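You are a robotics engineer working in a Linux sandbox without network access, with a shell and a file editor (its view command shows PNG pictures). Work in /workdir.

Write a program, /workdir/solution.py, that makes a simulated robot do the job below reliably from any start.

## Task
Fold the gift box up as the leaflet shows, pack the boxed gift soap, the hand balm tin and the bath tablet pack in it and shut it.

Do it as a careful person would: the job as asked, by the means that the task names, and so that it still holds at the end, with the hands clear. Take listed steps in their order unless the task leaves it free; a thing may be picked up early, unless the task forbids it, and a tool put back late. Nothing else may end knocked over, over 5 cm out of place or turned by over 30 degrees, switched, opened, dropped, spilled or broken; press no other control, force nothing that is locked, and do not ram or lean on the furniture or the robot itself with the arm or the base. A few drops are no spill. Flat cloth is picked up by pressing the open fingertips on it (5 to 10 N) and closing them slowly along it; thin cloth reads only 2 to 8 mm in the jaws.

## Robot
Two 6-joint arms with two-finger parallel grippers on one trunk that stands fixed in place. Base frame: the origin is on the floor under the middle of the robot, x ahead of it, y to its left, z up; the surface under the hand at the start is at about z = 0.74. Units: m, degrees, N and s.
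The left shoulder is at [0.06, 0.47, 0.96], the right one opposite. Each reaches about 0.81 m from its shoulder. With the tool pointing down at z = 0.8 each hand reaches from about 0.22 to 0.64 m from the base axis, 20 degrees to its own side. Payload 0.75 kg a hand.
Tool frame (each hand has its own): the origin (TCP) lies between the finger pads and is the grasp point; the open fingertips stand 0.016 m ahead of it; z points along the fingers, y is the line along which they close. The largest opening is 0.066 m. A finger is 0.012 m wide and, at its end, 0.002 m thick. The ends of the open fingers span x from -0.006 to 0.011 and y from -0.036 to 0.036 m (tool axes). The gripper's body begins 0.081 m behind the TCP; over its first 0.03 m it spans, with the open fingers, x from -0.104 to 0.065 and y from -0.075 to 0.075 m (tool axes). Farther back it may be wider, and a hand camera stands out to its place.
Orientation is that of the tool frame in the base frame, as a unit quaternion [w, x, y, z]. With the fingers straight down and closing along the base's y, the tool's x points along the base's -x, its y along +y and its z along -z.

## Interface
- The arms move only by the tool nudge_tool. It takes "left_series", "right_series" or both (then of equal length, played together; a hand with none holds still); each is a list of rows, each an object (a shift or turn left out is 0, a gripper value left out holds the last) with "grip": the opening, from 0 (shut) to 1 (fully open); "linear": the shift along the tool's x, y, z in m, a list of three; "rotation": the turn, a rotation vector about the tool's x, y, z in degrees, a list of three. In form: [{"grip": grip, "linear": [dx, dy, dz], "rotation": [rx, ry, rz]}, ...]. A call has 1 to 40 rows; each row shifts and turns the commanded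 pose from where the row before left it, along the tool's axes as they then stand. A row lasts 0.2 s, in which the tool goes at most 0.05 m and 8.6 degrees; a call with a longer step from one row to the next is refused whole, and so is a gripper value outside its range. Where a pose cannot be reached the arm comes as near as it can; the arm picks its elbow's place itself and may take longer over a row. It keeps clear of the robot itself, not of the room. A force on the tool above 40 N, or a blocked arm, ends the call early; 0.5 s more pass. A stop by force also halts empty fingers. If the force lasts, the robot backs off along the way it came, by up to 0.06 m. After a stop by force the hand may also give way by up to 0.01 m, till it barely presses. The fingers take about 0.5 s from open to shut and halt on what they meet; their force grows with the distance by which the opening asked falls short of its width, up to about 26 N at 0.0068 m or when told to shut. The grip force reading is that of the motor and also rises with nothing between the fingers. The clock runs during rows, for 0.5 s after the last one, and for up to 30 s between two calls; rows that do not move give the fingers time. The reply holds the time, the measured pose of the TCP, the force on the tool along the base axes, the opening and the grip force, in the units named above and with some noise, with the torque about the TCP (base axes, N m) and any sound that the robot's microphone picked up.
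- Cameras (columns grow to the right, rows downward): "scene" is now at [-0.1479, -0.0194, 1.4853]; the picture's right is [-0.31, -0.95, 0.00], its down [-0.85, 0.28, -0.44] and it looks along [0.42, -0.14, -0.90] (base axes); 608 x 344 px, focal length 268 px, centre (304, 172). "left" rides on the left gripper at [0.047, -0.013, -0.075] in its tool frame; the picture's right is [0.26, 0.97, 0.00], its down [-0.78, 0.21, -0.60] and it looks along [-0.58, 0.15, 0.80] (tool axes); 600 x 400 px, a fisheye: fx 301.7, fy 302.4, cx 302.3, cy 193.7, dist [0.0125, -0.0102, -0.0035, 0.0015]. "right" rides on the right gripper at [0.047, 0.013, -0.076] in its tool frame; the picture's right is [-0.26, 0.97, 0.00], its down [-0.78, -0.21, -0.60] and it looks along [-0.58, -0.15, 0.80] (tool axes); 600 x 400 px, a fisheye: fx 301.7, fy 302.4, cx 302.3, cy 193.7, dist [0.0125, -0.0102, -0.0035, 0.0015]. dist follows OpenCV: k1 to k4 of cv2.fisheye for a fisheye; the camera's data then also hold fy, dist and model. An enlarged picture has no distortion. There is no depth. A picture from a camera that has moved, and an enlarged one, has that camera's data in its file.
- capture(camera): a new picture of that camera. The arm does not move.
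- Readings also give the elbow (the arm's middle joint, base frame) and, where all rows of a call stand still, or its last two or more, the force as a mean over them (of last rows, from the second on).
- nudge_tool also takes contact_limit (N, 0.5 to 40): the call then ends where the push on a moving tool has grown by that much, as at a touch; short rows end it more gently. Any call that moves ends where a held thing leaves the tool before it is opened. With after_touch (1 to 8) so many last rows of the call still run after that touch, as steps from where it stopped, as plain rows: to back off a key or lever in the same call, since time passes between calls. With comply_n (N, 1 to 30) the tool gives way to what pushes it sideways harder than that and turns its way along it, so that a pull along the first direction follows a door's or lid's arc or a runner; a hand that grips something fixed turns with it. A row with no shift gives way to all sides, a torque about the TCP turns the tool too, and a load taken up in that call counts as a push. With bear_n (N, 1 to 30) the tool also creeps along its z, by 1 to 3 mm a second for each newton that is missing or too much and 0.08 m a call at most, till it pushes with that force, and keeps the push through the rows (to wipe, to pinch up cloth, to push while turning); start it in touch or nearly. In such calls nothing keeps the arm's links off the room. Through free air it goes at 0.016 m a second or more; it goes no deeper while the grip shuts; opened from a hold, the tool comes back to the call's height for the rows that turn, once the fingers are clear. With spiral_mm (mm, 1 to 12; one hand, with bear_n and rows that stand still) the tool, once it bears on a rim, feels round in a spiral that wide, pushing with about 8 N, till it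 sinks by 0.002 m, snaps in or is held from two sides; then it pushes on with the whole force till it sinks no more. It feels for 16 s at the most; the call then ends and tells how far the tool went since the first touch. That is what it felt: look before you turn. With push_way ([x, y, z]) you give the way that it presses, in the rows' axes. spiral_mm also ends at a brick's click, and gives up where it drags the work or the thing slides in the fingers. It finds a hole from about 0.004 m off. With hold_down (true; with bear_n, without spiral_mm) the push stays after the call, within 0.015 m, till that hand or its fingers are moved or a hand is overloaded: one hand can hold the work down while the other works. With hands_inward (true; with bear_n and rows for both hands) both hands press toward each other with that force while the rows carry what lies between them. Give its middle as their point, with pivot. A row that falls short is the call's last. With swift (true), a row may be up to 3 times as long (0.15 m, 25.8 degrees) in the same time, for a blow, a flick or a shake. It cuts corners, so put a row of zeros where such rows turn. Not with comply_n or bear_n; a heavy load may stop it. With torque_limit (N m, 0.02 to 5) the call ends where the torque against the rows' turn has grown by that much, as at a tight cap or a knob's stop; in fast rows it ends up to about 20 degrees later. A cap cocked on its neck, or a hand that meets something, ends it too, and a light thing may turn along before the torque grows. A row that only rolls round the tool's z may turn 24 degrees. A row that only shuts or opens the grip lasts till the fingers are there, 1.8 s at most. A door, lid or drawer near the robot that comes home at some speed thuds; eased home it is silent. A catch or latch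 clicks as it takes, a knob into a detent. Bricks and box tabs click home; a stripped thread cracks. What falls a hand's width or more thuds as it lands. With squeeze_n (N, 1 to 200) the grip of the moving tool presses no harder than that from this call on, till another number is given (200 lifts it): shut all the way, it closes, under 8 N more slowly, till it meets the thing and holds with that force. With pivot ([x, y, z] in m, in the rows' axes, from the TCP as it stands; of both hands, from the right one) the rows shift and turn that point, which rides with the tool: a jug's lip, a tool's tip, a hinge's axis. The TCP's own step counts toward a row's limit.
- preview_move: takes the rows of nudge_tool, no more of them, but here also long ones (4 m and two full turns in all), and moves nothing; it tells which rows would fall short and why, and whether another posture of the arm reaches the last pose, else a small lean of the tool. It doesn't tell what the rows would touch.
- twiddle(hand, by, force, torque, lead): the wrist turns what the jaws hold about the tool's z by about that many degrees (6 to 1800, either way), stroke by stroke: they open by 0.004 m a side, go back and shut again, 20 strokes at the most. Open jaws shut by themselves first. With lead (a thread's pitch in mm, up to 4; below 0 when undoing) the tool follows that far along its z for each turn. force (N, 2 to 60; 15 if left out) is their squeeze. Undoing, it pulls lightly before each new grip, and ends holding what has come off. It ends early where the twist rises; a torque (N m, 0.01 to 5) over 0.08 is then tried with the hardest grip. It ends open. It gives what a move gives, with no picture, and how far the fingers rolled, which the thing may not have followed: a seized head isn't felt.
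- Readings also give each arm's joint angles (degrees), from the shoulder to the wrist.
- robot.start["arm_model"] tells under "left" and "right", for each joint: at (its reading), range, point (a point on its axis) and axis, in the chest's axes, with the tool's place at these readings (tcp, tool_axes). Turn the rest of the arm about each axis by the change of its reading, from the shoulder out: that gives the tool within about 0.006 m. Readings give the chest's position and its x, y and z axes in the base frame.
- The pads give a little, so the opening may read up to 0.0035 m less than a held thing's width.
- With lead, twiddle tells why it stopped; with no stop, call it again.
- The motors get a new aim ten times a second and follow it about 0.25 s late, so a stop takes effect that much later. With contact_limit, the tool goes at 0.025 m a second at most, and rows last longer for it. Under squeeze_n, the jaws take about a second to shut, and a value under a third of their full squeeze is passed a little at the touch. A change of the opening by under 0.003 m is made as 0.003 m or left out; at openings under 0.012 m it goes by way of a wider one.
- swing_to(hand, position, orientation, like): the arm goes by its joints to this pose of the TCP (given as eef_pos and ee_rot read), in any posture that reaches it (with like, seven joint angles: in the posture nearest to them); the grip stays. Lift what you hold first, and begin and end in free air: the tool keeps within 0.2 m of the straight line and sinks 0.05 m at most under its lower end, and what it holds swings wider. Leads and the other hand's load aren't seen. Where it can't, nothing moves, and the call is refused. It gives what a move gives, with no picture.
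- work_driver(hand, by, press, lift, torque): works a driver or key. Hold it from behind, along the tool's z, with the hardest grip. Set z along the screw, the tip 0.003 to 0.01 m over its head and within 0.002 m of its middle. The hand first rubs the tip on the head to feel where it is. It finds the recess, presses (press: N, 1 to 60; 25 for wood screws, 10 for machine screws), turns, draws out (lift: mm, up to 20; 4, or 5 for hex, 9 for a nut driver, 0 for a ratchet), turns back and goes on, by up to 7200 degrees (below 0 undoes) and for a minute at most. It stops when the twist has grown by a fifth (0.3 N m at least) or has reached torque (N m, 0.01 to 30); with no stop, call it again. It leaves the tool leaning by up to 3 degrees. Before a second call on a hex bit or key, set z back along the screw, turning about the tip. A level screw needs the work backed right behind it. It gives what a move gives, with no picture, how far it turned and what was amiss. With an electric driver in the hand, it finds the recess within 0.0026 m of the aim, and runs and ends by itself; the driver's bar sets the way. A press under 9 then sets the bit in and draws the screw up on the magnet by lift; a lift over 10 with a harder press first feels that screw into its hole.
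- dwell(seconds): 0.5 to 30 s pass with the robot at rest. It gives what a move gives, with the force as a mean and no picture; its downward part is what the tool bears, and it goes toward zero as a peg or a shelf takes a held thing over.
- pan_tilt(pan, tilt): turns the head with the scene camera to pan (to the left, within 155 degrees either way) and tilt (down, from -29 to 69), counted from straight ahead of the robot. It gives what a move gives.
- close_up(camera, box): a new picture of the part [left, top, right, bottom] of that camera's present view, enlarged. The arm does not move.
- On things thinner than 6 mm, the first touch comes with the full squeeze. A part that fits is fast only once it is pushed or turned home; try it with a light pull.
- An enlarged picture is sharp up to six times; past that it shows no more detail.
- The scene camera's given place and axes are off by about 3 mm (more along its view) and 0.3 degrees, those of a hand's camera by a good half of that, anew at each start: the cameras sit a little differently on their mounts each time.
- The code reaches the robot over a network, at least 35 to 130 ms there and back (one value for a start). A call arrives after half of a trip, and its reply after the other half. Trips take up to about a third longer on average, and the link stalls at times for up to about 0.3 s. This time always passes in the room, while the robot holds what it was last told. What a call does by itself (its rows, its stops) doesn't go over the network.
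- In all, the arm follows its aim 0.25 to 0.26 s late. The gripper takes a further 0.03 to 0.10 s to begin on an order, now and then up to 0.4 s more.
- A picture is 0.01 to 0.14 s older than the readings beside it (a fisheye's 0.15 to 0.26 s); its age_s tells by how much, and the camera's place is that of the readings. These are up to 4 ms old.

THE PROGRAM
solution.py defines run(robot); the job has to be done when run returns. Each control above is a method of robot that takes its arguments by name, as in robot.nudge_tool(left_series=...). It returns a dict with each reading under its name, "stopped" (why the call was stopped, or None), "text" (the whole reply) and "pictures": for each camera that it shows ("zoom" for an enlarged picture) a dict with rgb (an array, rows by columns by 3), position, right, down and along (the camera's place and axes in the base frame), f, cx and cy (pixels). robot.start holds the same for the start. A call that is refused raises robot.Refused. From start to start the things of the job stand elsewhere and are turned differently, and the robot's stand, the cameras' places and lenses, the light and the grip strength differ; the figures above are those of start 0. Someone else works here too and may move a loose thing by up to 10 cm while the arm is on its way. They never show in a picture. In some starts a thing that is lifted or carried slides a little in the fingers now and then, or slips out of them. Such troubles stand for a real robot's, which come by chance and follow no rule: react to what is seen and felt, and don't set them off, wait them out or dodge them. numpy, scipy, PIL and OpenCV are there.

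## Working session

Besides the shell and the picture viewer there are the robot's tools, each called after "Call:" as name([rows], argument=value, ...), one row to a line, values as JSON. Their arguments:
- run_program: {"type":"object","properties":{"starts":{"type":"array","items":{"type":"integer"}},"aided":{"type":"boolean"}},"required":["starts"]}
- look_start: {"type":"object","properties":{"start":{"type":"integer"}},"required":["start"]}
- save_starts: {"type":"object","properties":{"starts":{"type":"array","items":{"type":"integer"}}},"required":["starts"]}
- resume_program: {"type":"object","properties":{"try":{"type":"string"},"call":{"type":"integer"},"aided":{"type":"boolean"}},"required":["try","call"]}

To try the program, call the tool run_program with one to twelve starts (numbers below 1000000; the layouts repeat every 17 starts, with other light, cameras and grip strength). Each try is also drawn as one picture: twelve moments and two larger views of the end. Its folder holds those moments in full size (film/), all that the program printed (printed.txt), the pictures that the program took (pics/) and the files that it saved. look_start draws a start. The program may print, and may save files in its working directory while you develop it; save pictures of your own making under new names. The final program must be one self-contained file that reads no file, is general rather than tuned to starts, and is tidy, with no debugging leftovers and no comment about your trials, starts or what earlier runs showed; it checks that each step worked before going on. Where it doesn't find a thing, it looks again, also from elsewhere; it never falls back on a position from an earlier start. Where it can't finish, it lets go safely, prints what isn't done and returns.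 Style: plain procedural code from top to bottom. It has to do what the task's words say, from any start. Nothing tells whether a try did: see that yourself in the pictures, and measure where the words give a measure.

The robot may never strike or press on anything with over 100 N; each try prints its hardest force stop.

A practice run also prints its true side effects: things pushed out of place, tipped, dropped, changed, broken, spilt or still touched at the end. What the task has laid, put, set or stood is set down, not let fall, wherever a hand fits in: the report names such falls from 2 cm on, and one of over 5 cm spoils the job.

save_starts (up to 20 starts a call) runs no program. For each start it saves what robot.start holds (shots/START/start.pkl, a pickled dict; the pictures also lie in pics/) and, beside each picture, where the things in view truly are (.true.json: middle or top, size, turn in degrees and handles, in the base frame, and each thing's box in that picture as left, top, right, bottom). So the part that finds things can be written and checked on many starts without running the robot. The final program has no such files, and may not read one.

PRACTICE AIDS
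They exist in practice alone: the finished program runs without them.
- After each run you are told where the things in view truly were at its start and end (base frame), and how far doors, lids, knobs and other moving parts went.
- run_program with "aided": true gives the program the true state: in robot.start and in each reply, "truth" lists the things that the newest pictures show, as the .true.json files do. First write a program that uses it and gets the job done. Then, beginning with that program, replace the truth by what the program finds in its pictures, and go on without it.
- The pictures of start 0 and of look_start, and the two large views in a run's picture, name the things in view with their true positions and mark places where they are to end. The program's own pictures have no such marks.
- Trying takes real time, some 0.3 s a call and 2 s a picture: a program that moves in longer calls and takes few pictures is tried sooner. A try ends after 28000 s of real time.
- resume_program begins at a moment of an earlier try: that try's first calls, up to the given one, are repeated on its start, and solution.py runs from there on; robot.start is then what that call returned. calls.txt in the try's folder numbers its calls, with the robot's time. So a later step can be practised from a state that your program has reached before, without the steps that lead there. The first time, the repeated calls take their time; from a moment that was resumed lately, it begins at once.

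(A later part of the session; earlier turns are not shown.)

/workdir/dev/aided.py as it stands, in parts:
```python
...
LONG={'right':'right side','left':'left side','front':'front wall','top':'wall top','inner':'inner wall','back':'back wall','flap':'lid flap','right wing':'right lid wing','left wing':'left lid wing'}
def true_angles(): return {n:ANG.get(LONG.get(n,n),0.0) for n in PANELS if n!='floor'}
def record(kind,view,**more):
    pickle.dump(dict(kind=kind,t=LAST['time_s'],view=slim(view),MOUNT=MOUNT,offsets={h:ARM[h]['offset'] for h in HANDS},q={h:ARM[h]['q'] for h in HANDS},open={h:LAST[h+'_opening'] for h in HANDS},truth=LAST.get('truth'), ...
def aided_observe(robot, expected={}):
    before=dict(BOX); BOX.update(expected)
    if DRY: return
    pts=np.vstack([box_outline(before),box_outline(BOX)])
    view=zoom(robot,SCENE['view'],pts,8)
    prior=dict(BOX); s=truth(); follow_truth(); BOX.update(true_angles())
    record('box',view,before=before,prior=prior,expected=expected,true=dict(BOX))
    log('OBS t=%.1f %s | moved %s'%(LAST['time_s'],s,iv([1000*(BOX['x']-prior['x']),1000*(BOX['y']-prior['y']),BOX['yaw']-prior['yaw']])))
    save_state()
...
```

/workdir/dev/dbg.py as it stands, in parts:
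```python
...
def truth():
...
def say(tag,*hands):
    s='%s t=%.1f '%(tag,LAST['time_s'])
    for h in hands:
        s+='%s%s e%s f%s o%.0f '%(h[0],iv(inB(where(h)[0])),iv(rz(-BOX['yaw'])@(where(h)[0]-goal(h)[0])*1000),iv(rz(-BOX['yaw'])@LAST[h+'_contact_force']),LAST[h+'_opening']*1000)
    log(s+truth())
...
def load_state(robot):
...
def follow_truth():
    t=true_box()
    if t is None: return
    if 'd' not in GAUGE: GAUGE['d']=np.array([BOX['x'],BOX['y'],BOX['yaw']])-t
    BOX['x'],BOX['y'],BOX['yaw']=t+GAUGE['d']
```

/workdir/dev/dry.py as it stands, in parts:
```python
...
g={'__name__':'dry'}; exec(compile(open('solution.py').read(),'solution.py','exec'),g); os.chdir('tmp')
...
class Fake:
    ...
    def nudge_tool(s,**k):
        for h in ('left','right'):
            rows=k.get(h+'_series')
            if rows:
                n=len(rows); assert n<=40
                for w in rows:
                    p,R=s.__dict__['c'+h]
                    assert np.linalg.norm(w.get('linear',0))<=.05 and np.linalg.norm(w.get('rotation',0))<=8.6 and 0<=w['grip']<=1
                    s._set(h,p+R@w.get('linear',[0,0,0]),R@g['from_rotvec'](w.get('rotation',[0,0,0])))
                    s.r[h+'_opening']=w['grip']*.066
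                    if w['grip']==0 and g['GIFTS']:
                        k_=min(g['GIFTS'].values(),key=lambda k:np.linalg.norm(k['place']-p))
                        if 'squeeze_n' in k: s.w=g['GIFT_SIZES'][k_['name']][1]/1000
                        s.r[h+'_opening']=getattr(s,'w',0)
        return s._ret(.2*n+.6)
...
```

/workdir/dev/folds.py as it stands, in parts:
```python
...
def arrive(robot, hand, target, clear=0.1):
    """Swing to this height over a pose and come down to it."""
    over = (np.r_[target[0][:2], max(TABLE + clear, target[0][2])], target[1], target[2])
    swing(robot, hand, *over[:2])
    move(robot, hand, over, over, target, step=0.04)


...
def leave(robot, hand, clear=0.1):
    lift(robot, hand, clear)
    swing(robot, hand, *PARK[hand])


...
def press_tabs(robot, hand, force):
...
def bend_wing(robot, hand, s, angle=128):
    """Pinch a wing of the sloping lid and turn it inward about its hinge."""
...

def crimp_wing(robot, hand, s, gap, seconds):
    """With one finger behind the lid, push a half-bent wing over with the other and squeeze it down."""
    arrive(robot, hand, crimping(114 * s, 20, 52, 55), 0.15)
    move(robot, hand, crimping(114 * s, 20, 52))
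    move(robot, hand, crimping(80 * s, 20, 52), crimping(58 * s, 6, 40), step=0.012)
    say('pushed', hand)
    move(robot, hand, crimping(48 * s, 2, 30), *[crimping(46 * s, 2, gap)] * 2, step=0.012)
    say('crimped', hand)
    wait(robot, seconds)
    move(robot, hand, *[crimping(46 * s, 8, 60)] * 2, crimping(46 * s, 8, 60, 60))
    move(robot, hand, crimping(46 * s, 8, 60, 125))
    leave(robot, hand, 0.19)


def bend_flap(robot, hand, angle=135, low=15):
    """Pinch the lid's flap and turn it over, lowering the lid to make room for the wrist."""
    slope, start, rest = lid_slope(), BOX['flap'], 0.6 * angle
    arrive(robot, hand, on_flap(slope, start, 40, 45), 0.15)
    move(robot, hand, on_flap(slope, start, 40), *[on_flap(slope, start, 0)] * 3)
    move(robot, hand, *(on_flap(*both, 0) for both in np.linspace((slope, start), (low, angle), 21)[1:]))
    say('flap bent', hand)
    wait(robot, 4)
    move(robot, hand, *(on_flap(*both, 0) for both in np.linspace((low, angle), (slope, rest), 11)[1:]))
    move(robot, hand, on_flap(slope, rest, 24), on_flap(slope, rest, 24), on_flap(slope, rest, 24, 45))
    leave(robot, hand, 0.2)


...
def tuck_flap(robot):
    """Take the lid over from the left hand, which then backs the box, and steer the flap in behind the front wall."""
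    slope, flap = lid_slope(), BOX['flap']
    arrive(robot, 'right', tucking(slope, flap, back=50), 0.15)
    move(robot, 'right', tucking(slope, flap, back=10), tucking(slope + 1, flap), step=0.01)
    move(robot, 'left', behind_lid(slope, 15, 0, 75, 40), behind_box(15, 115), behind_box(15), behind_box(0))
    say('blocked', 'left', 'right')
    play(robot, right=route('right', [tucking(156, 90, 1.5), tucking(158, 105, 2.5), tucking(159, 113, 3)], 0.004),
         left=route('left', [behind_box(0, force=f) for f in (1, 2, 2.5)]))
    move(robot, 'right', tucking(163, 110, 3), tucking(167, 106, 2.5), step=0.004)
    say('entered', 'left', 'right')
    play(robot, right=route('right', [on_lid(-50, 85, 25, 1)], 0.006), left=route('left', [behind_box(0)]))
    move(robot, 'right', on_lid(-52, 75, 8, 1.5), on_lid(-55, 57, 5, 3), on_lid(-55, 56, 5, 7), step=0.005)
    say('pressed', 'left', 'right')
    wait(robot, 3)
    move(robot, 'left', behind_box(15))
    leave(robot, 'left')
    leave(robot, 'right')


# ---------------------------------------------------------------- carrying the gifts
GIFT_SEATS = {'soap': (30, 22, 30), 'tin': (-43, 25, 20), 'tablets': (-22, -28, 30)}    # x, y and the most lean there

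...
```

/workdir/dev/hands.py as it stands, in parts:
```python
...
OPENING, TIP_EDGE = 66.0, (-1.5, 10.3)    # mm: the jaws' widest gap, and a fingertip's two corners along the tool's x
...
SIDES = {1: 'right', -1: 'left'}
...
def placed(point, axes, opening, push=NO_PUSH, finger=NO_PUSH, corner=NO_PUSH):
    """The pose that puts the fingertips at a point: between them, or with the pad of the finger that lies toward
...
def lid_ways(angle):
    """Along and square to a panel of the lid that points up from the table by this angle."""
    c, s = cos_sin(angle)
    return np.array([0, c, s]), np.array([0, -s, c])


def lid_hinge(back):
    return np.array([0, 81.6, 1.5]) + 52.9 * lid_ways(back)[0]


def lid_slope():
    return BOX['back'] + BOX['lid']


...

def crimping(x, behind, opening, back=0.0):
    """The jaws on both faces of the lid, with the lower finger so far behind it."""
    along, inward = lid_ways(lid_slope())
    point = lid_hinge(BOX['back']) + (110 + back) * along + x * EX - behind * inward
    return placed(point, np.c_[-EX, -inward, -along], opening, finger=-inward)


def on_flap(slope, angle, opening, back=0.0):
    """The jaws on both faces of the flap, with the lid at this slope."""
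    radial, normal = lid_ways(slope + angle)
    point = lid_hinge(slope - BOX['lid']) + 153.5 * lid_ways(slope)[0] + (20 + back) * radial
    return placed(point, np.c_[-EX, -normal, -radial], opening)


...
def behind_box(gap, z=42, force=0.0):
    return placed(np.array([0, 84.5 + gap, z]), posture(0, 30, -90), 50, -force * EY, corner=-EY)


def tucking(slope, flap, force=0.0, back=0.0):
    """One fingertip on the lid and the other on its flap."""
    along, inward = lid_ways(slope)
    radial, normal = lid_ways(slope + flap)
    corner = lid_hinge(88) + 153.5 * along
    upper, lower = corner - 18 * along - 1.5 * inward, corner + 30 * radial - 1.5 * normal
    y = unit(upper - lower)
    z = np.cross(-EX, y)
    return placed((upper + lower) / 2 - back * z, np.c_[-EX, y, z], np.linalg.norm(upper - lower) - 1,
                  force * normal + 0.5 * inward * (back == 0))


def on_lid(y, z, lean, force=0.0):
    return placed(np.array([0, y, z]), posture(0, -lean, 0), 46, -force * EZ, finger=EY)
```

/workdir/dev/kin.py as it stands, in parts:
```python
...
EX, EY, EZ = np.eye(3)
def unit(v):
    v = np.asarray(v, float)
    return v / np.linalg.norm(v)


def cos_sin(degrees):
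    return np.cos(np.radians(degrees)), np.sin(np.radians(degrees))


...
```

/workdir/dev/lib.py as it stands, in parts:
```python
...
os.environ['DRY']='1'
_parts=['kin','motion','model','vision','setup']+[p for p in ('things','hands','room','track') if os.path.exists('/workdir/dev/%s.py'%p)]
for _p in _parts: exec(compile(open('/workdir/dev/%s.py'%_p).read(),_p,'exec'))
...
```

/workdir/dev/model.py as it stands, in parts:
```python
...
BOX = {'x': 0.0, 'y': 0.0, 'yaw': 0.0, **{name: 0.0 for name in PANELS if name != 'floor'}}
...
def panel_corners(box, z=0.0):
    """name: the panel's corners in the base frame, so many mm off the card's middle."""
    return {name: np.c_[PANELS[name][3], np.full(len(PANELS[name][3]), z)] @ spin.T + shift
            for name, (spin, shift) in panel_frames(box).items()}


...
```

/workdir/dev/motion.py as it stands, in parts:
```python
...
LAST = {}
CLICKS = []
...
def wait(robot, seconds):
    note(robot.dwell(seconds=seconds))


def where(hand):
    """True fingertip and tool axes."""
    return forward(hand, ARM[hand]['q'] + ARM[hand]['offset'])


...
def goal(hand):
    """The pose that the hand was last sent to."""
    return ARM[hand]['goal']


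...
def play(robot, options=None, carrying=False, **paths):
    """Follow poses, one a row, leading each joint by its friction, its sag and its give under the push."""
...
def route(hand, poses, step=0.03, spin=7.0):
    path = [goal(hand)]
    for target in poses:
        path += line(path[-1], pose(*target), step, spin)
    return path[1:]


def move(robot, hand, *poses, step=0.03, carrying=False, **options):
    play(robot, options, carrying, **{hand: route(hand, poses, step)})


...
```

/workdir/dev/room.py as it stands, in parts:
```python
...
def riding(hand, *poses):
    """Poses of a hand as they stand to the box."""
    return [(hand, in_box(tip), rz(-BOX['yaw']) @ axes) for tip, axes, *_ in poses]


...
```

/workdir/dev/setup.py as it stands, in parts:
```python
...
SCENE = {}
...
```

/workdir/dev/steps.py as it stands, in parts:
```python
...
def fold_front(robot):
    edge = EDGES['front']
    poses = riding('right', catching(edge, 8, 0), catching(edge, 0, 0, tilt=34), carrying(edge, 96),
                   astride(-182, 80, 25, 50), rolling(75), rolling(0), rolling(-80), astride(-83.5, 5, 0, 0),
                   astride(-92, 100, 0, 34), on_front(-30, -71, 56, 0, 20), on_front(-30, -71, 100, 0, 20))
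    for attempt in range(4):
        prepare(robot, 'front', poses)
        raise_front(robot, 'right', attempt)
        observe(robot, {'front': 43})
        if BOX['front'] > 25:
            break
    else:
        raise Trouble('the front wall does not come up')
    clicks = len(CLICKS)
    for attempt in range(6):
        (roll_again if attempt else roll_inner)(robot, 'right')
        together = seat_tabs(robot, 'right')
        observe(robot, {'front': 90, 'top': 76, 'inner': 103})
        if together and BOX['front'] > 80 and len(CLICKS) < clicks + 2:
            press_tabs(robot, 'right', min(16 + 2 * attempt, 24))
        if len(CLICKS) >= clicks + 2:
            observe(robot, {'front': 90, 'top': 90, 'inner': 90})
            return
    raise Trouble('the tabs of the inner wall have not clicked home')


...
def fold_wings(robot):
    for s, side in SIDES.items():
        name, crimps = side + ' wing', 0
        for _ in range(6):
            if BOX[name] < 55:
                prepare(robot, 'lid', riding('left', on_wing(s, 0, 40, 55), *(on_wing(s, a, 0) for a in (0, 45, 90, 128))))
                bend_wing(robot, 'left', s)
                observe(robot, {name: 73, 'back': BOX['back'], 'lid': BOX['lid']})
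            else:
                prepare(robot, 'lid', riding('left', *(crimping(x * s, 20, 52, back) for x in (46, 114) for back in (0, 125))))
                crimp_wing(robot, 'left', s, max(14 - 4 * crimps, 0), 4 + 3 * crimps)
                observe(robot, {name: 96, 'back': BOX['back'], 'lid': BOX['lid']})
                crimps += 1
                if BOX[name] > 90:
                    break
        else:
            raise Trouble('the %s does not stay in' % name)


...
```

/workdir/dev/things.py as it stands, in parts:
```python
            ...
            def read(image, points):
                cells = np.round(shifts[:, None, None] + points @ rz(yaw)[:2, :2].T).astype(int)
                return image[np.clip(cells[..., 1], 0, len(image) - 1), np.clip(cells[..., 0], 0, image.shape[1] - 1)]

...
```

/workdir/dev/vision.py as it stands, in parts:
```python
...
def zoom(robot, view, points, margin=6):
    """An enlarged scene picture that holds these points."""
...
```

```bash
cd /workdir && cat $(ls -dt runs/* | head -1)/out.txt | cut -c1-170; grep -n "^pushed\|^crimped\|^wing bent\|^OBS\|^entered" runs/057_start3/out.txt | tail -32 | cut -c1-40 | tr '\n' ';'
```

```text
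squeezed t=593.3 r(-37,-74,15) e(3,9,6) f(6,14,-3) o18 box=395,73,1 y-2 t0 I=84 F=89 T=83 R=90 L=90
squeezed t=596.6 r(-39,-76,15) e(2,7,6) f(7,14,0) o13 I=102 T=72
squeezed t=599.4 r(-39,-78,9) e(1,5,0) f(10,16,-1) o8 F=90 I=109
drawn t=603.1 r(-41,-79,7) e(0,4,-2) f(6,14,8) o9 I=101 T=80
opened t=604.9 r(-42,-80,1) e(-2,-5,-8) f(-5,-11,3) o34 I=99
OBS t=608.9  | moved (-1,0,0)
  !! heard: click, click
pressed t=618.8 r(-31,-76,53) e(-1,-1,-3) f(-2,-5,16) o20 T=89 I=90
OBS t=623.2  | moved (0,0,0)
117:OBS t=631.8 rb=86 | moved (0,-1,0);119:wing bent t=642.2 l(64,198,122) e(3,;120:OBS t=653.4 B=38 | moved (-1,0,0);122:pushed t=659.2 l(71,203,120) e(8,7,2;123:crimped t=660.4 l(62,209,116) e(11,7;124:OBS t=670.3  | moved (-8,6,6);126:OBS t=679.1 box=397,76,1 y4 t0 | mov;128:OBS t=689.7 box=380,30,1 y-1 t0 D=-1;130:OBS t=695.8 box=381,32,1 y-1 t0 | mo;131:pushed t=701.8 l(67,212,103) e(4,2,1;132:crimped t=703.0 l(54,217,94) e(3,1,1;133:OBS t=715.9 B=33 | moved (0,0,1);135:wing bent t=726.2 l(-66,213,111) e(0;136:OBS t=737.8 B=36 | moved (0,0,0);138:pushed t=743.8 l(-51,200,115) e(3,1,;139:crimped t=745.1 l(-39,205,108) e(3,0;140:OBS t=755.1 B=39 | moved (0,0,0);142:pushed t=761.1 l(-56,199,114) e(-2,-;143:crimped t=762.2 l(-42,206,106) e(0,-;144:OBS t=775.1 B=38 | moved (0,0,0);149:OBS t=797.5 rb=85 B=28 | moved (0,0,;153:OBS t=812.9  | moved (0,0,0);155:OBS t=824.4 box=339,-22,1 y-9 t0 T=8;157:OBS t=824.4  | moved (0,0,0);163:OBS t=846.5  | moved (0,0,0);165:OBS t=846.5  | moved (0,0,0);171:OBS t=870.4  | moved (0,0,0);173:OBS t=870.4  | moved (0,0,0);179:OBS t=895.5  | moved (0,0,0);183:pushed t=912.3 l(1,-17,140) e(1,-1,0;184:OBS t=919.6 D=60 B=90 lb=90 rb=90 | ;186:entered t=931.5 l(0,84,42) e(0,-2,1);
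```

```bash
cd /workdir && python3 - <<'EOF'
def sub(f,a,b,n=1):
    s=open(f).read(); assert s.count(a)>=1,(f,a); open(f,'w').write(s.replace(a,b) if n==0 else s.replace(a,b,n))
def between(f,a,b,new):
    s=open(f).read(); i,j=s.index(a),s.index(b); open(f,'w').write(s[:i]+new+s[j:])
between('dev/hands.py','def crimping','def on_flap','''def crimping(s, angle, slack=0.0, aside=0.0, below=0.0):
    """One fingertip behind the lid and the other outside a wing that stands at this angle."""
    along, inward = lid_ways(lid_slope())
    c, n = cos_sin(angle)
    hinge = lid_hinge(BOX['back']) + (82.1 + aside) * s * EX + 112 * along - below * inward
    lower = hinge - 30 * s * EX - 1.5 * inward
    upper = hinge + 30 * (s * c * EX + n * inward) + 1.5 * (s * n * EX - c * inward)
    y = unit(lower - upper)
    z = -unit(along + s * np.cross(y, along) * np.interp(angle, [90, 160], [0.2, 0]))
    return placed((upper + lower) / 2, np.c_[np.cross(y, z), y, z], min(np.linalg.norm(upper - lower) + slack, OPENING))


''')
between('dev/folds.py','def crimp_wing','def bend_flap','''def crimp_wing(robot, hand, s, angle, seconds):
    """Take the corner between the lid and a half-bent wing in the jaws and squeeze the wing over."""
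    start = min(BOX[SIDES[s] + ' wing'], 90)
    arrive(robot, hand, crimping(s, start, 14, 50, 16), 0.15)
    move(robot, hand, crimping(s, start, 14, 8, 14), crimping(s, start, 8), step=0.015)
    say('cornered', hand)
    move(robot, hand, *(crimping(s, a) for a in np.linspace(start, angle, 12)), crimping(s, angle))
    say('crimped', hand)
    wait(robot, seconds)
    move(robot, hand, *(crimping(s, a, 2) for a in np.linspace(angle, 95, 8)[1:]), crimping(s, 90, 14, 8, 14),
         crimping(s, 90, 14, 55, 16))
    leave(robot, hand, 0.19)


''')
sub('dev/steps.py',"""riding('left', *(crimping(x * s, 20, 52, back) for x in (46, 114) for back in (0, 125))))
                crimp_wing(robot, 'left', s, max(14 - 4 * crimps, 0), 4 + 3 * crimps)""",
"""riding('left', crimping(s, 73, 14, 55, 16), crimping(s, 90, 14, 55, 16),
                                             *(crimping(s, a) for a in (73, 120, 170))))
                crimp_wing(robot, 'left', s, min(166 + 5 * crimps, 176), 4 + 3 * crimps)""")
between('dev/hands.py','def tucking','def on_lid','''def tucking(slope, flap, force=0.0, back=0.0, down=30, weight=0.5):
    """One fingertip on the lid and the other so far down its flap."""
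    along, inward = lid_ways(slope)
    radial, normal = lid_ways(slope + flap)
    corner = lid_hinge(88) + 153.5 * along
    upper, lower = corner - 18 * along - 1.5 * inward, corner + down * radial - 1.5 * normal
    y = unit(upper - lower)
    z = np.cross(-EX, y)
    return placed((upper + lower) / 2 - back * z, np.c_[-EX, y, z], np.linalg.norm(upper - lower) - 1,
                  force * normal + weight * inward * (back == 0))


''')
between('dev/folds.py',"    move(robot, 'right', tucking(163, 110, 3)","    move(robot, 'left', behind_box(15))\n    leave",'''    move(robot, 'right', tucking(163, 110, 3), tucking(167, 105, 2.5, down=26, weight=1.5),
         tucking(172, 98, 2, down=17, weight=2.5), step=0.004)
    say('entered', 'left', 'right')
    play(robot, right=route('right', [on_lid(-53, 74, 10, 2.5)], 0.006), left=route('left', [behind_box(0)]))
    for z, force in ((66, 2.5), (57, 3), (56, 7)):
        if where('right')[0][2] > goal('right')[0][2] + 0.009:
            break
        move(robot, 'right', on_lid(-55, z, 5, force), step=0.005)
        say('pressed', 'left', 'right')
    wait(robot, 3)
''')
sub('dev/steps.py',"""        if together and BOX['front'] > 80 and len(CLICKS) < clicks + 2:
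            press_tabs(robot, 'right', min(16 + 2 * attempt, 24))
        if len(CLICKS) >= clicks + 2:
            observe(robot, {'front': 90, 'top': 90, 'inner': 90})
            return
""","""        if together and BOX['front'] > 80:
            press_tabs(robot, 'right', min(16 + 2 * attempt, 24))
            observe(robot, {'front': 90, 'top': 90, 'inner': 90})
            if len(CLICKS) >= clicks + 2 and BOX['front'] > 80:
                return
""")
sub('dev/folds.py',"'soap': (30, 22, 30), 'tin': (-43, 25, 20)","'soap': (26, 22, 30), 'tin': (-42, 25, 20)")
EOF
cat > dev/x_t.py <<'EOF'
def run(robot):
    load_state(robot)
    crimp_wing(robot,'left',1,166,4); observe(robot,{'right wing':96})
    bend_wing(robot,'left',-1); observe(robot,{'left wing':73})
    crimp_wing(robot,'left',-1,166,4); observe(robot,{'left wing':96}); say('end')
EOF
./mk x_full dry=0,7 | tail; ./mk x_t run=057_start3 t=653.4
```

```text
--- start 0
fold_front:1512 < run:1723 < <module>:120 Trouble('the tabs of the inner wall have not clicked home')
DRY FAILED
--- start 7
  plan 9
fold_front:1512 < run:1723 < <module>:120 Trouble('the tabs of the inner wall have not clicked home')
DRY FAILED
dry ok: calls 26 drags None time 58 cpu 0
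resume 057_start3 call [('399', 's')] 653.4
```

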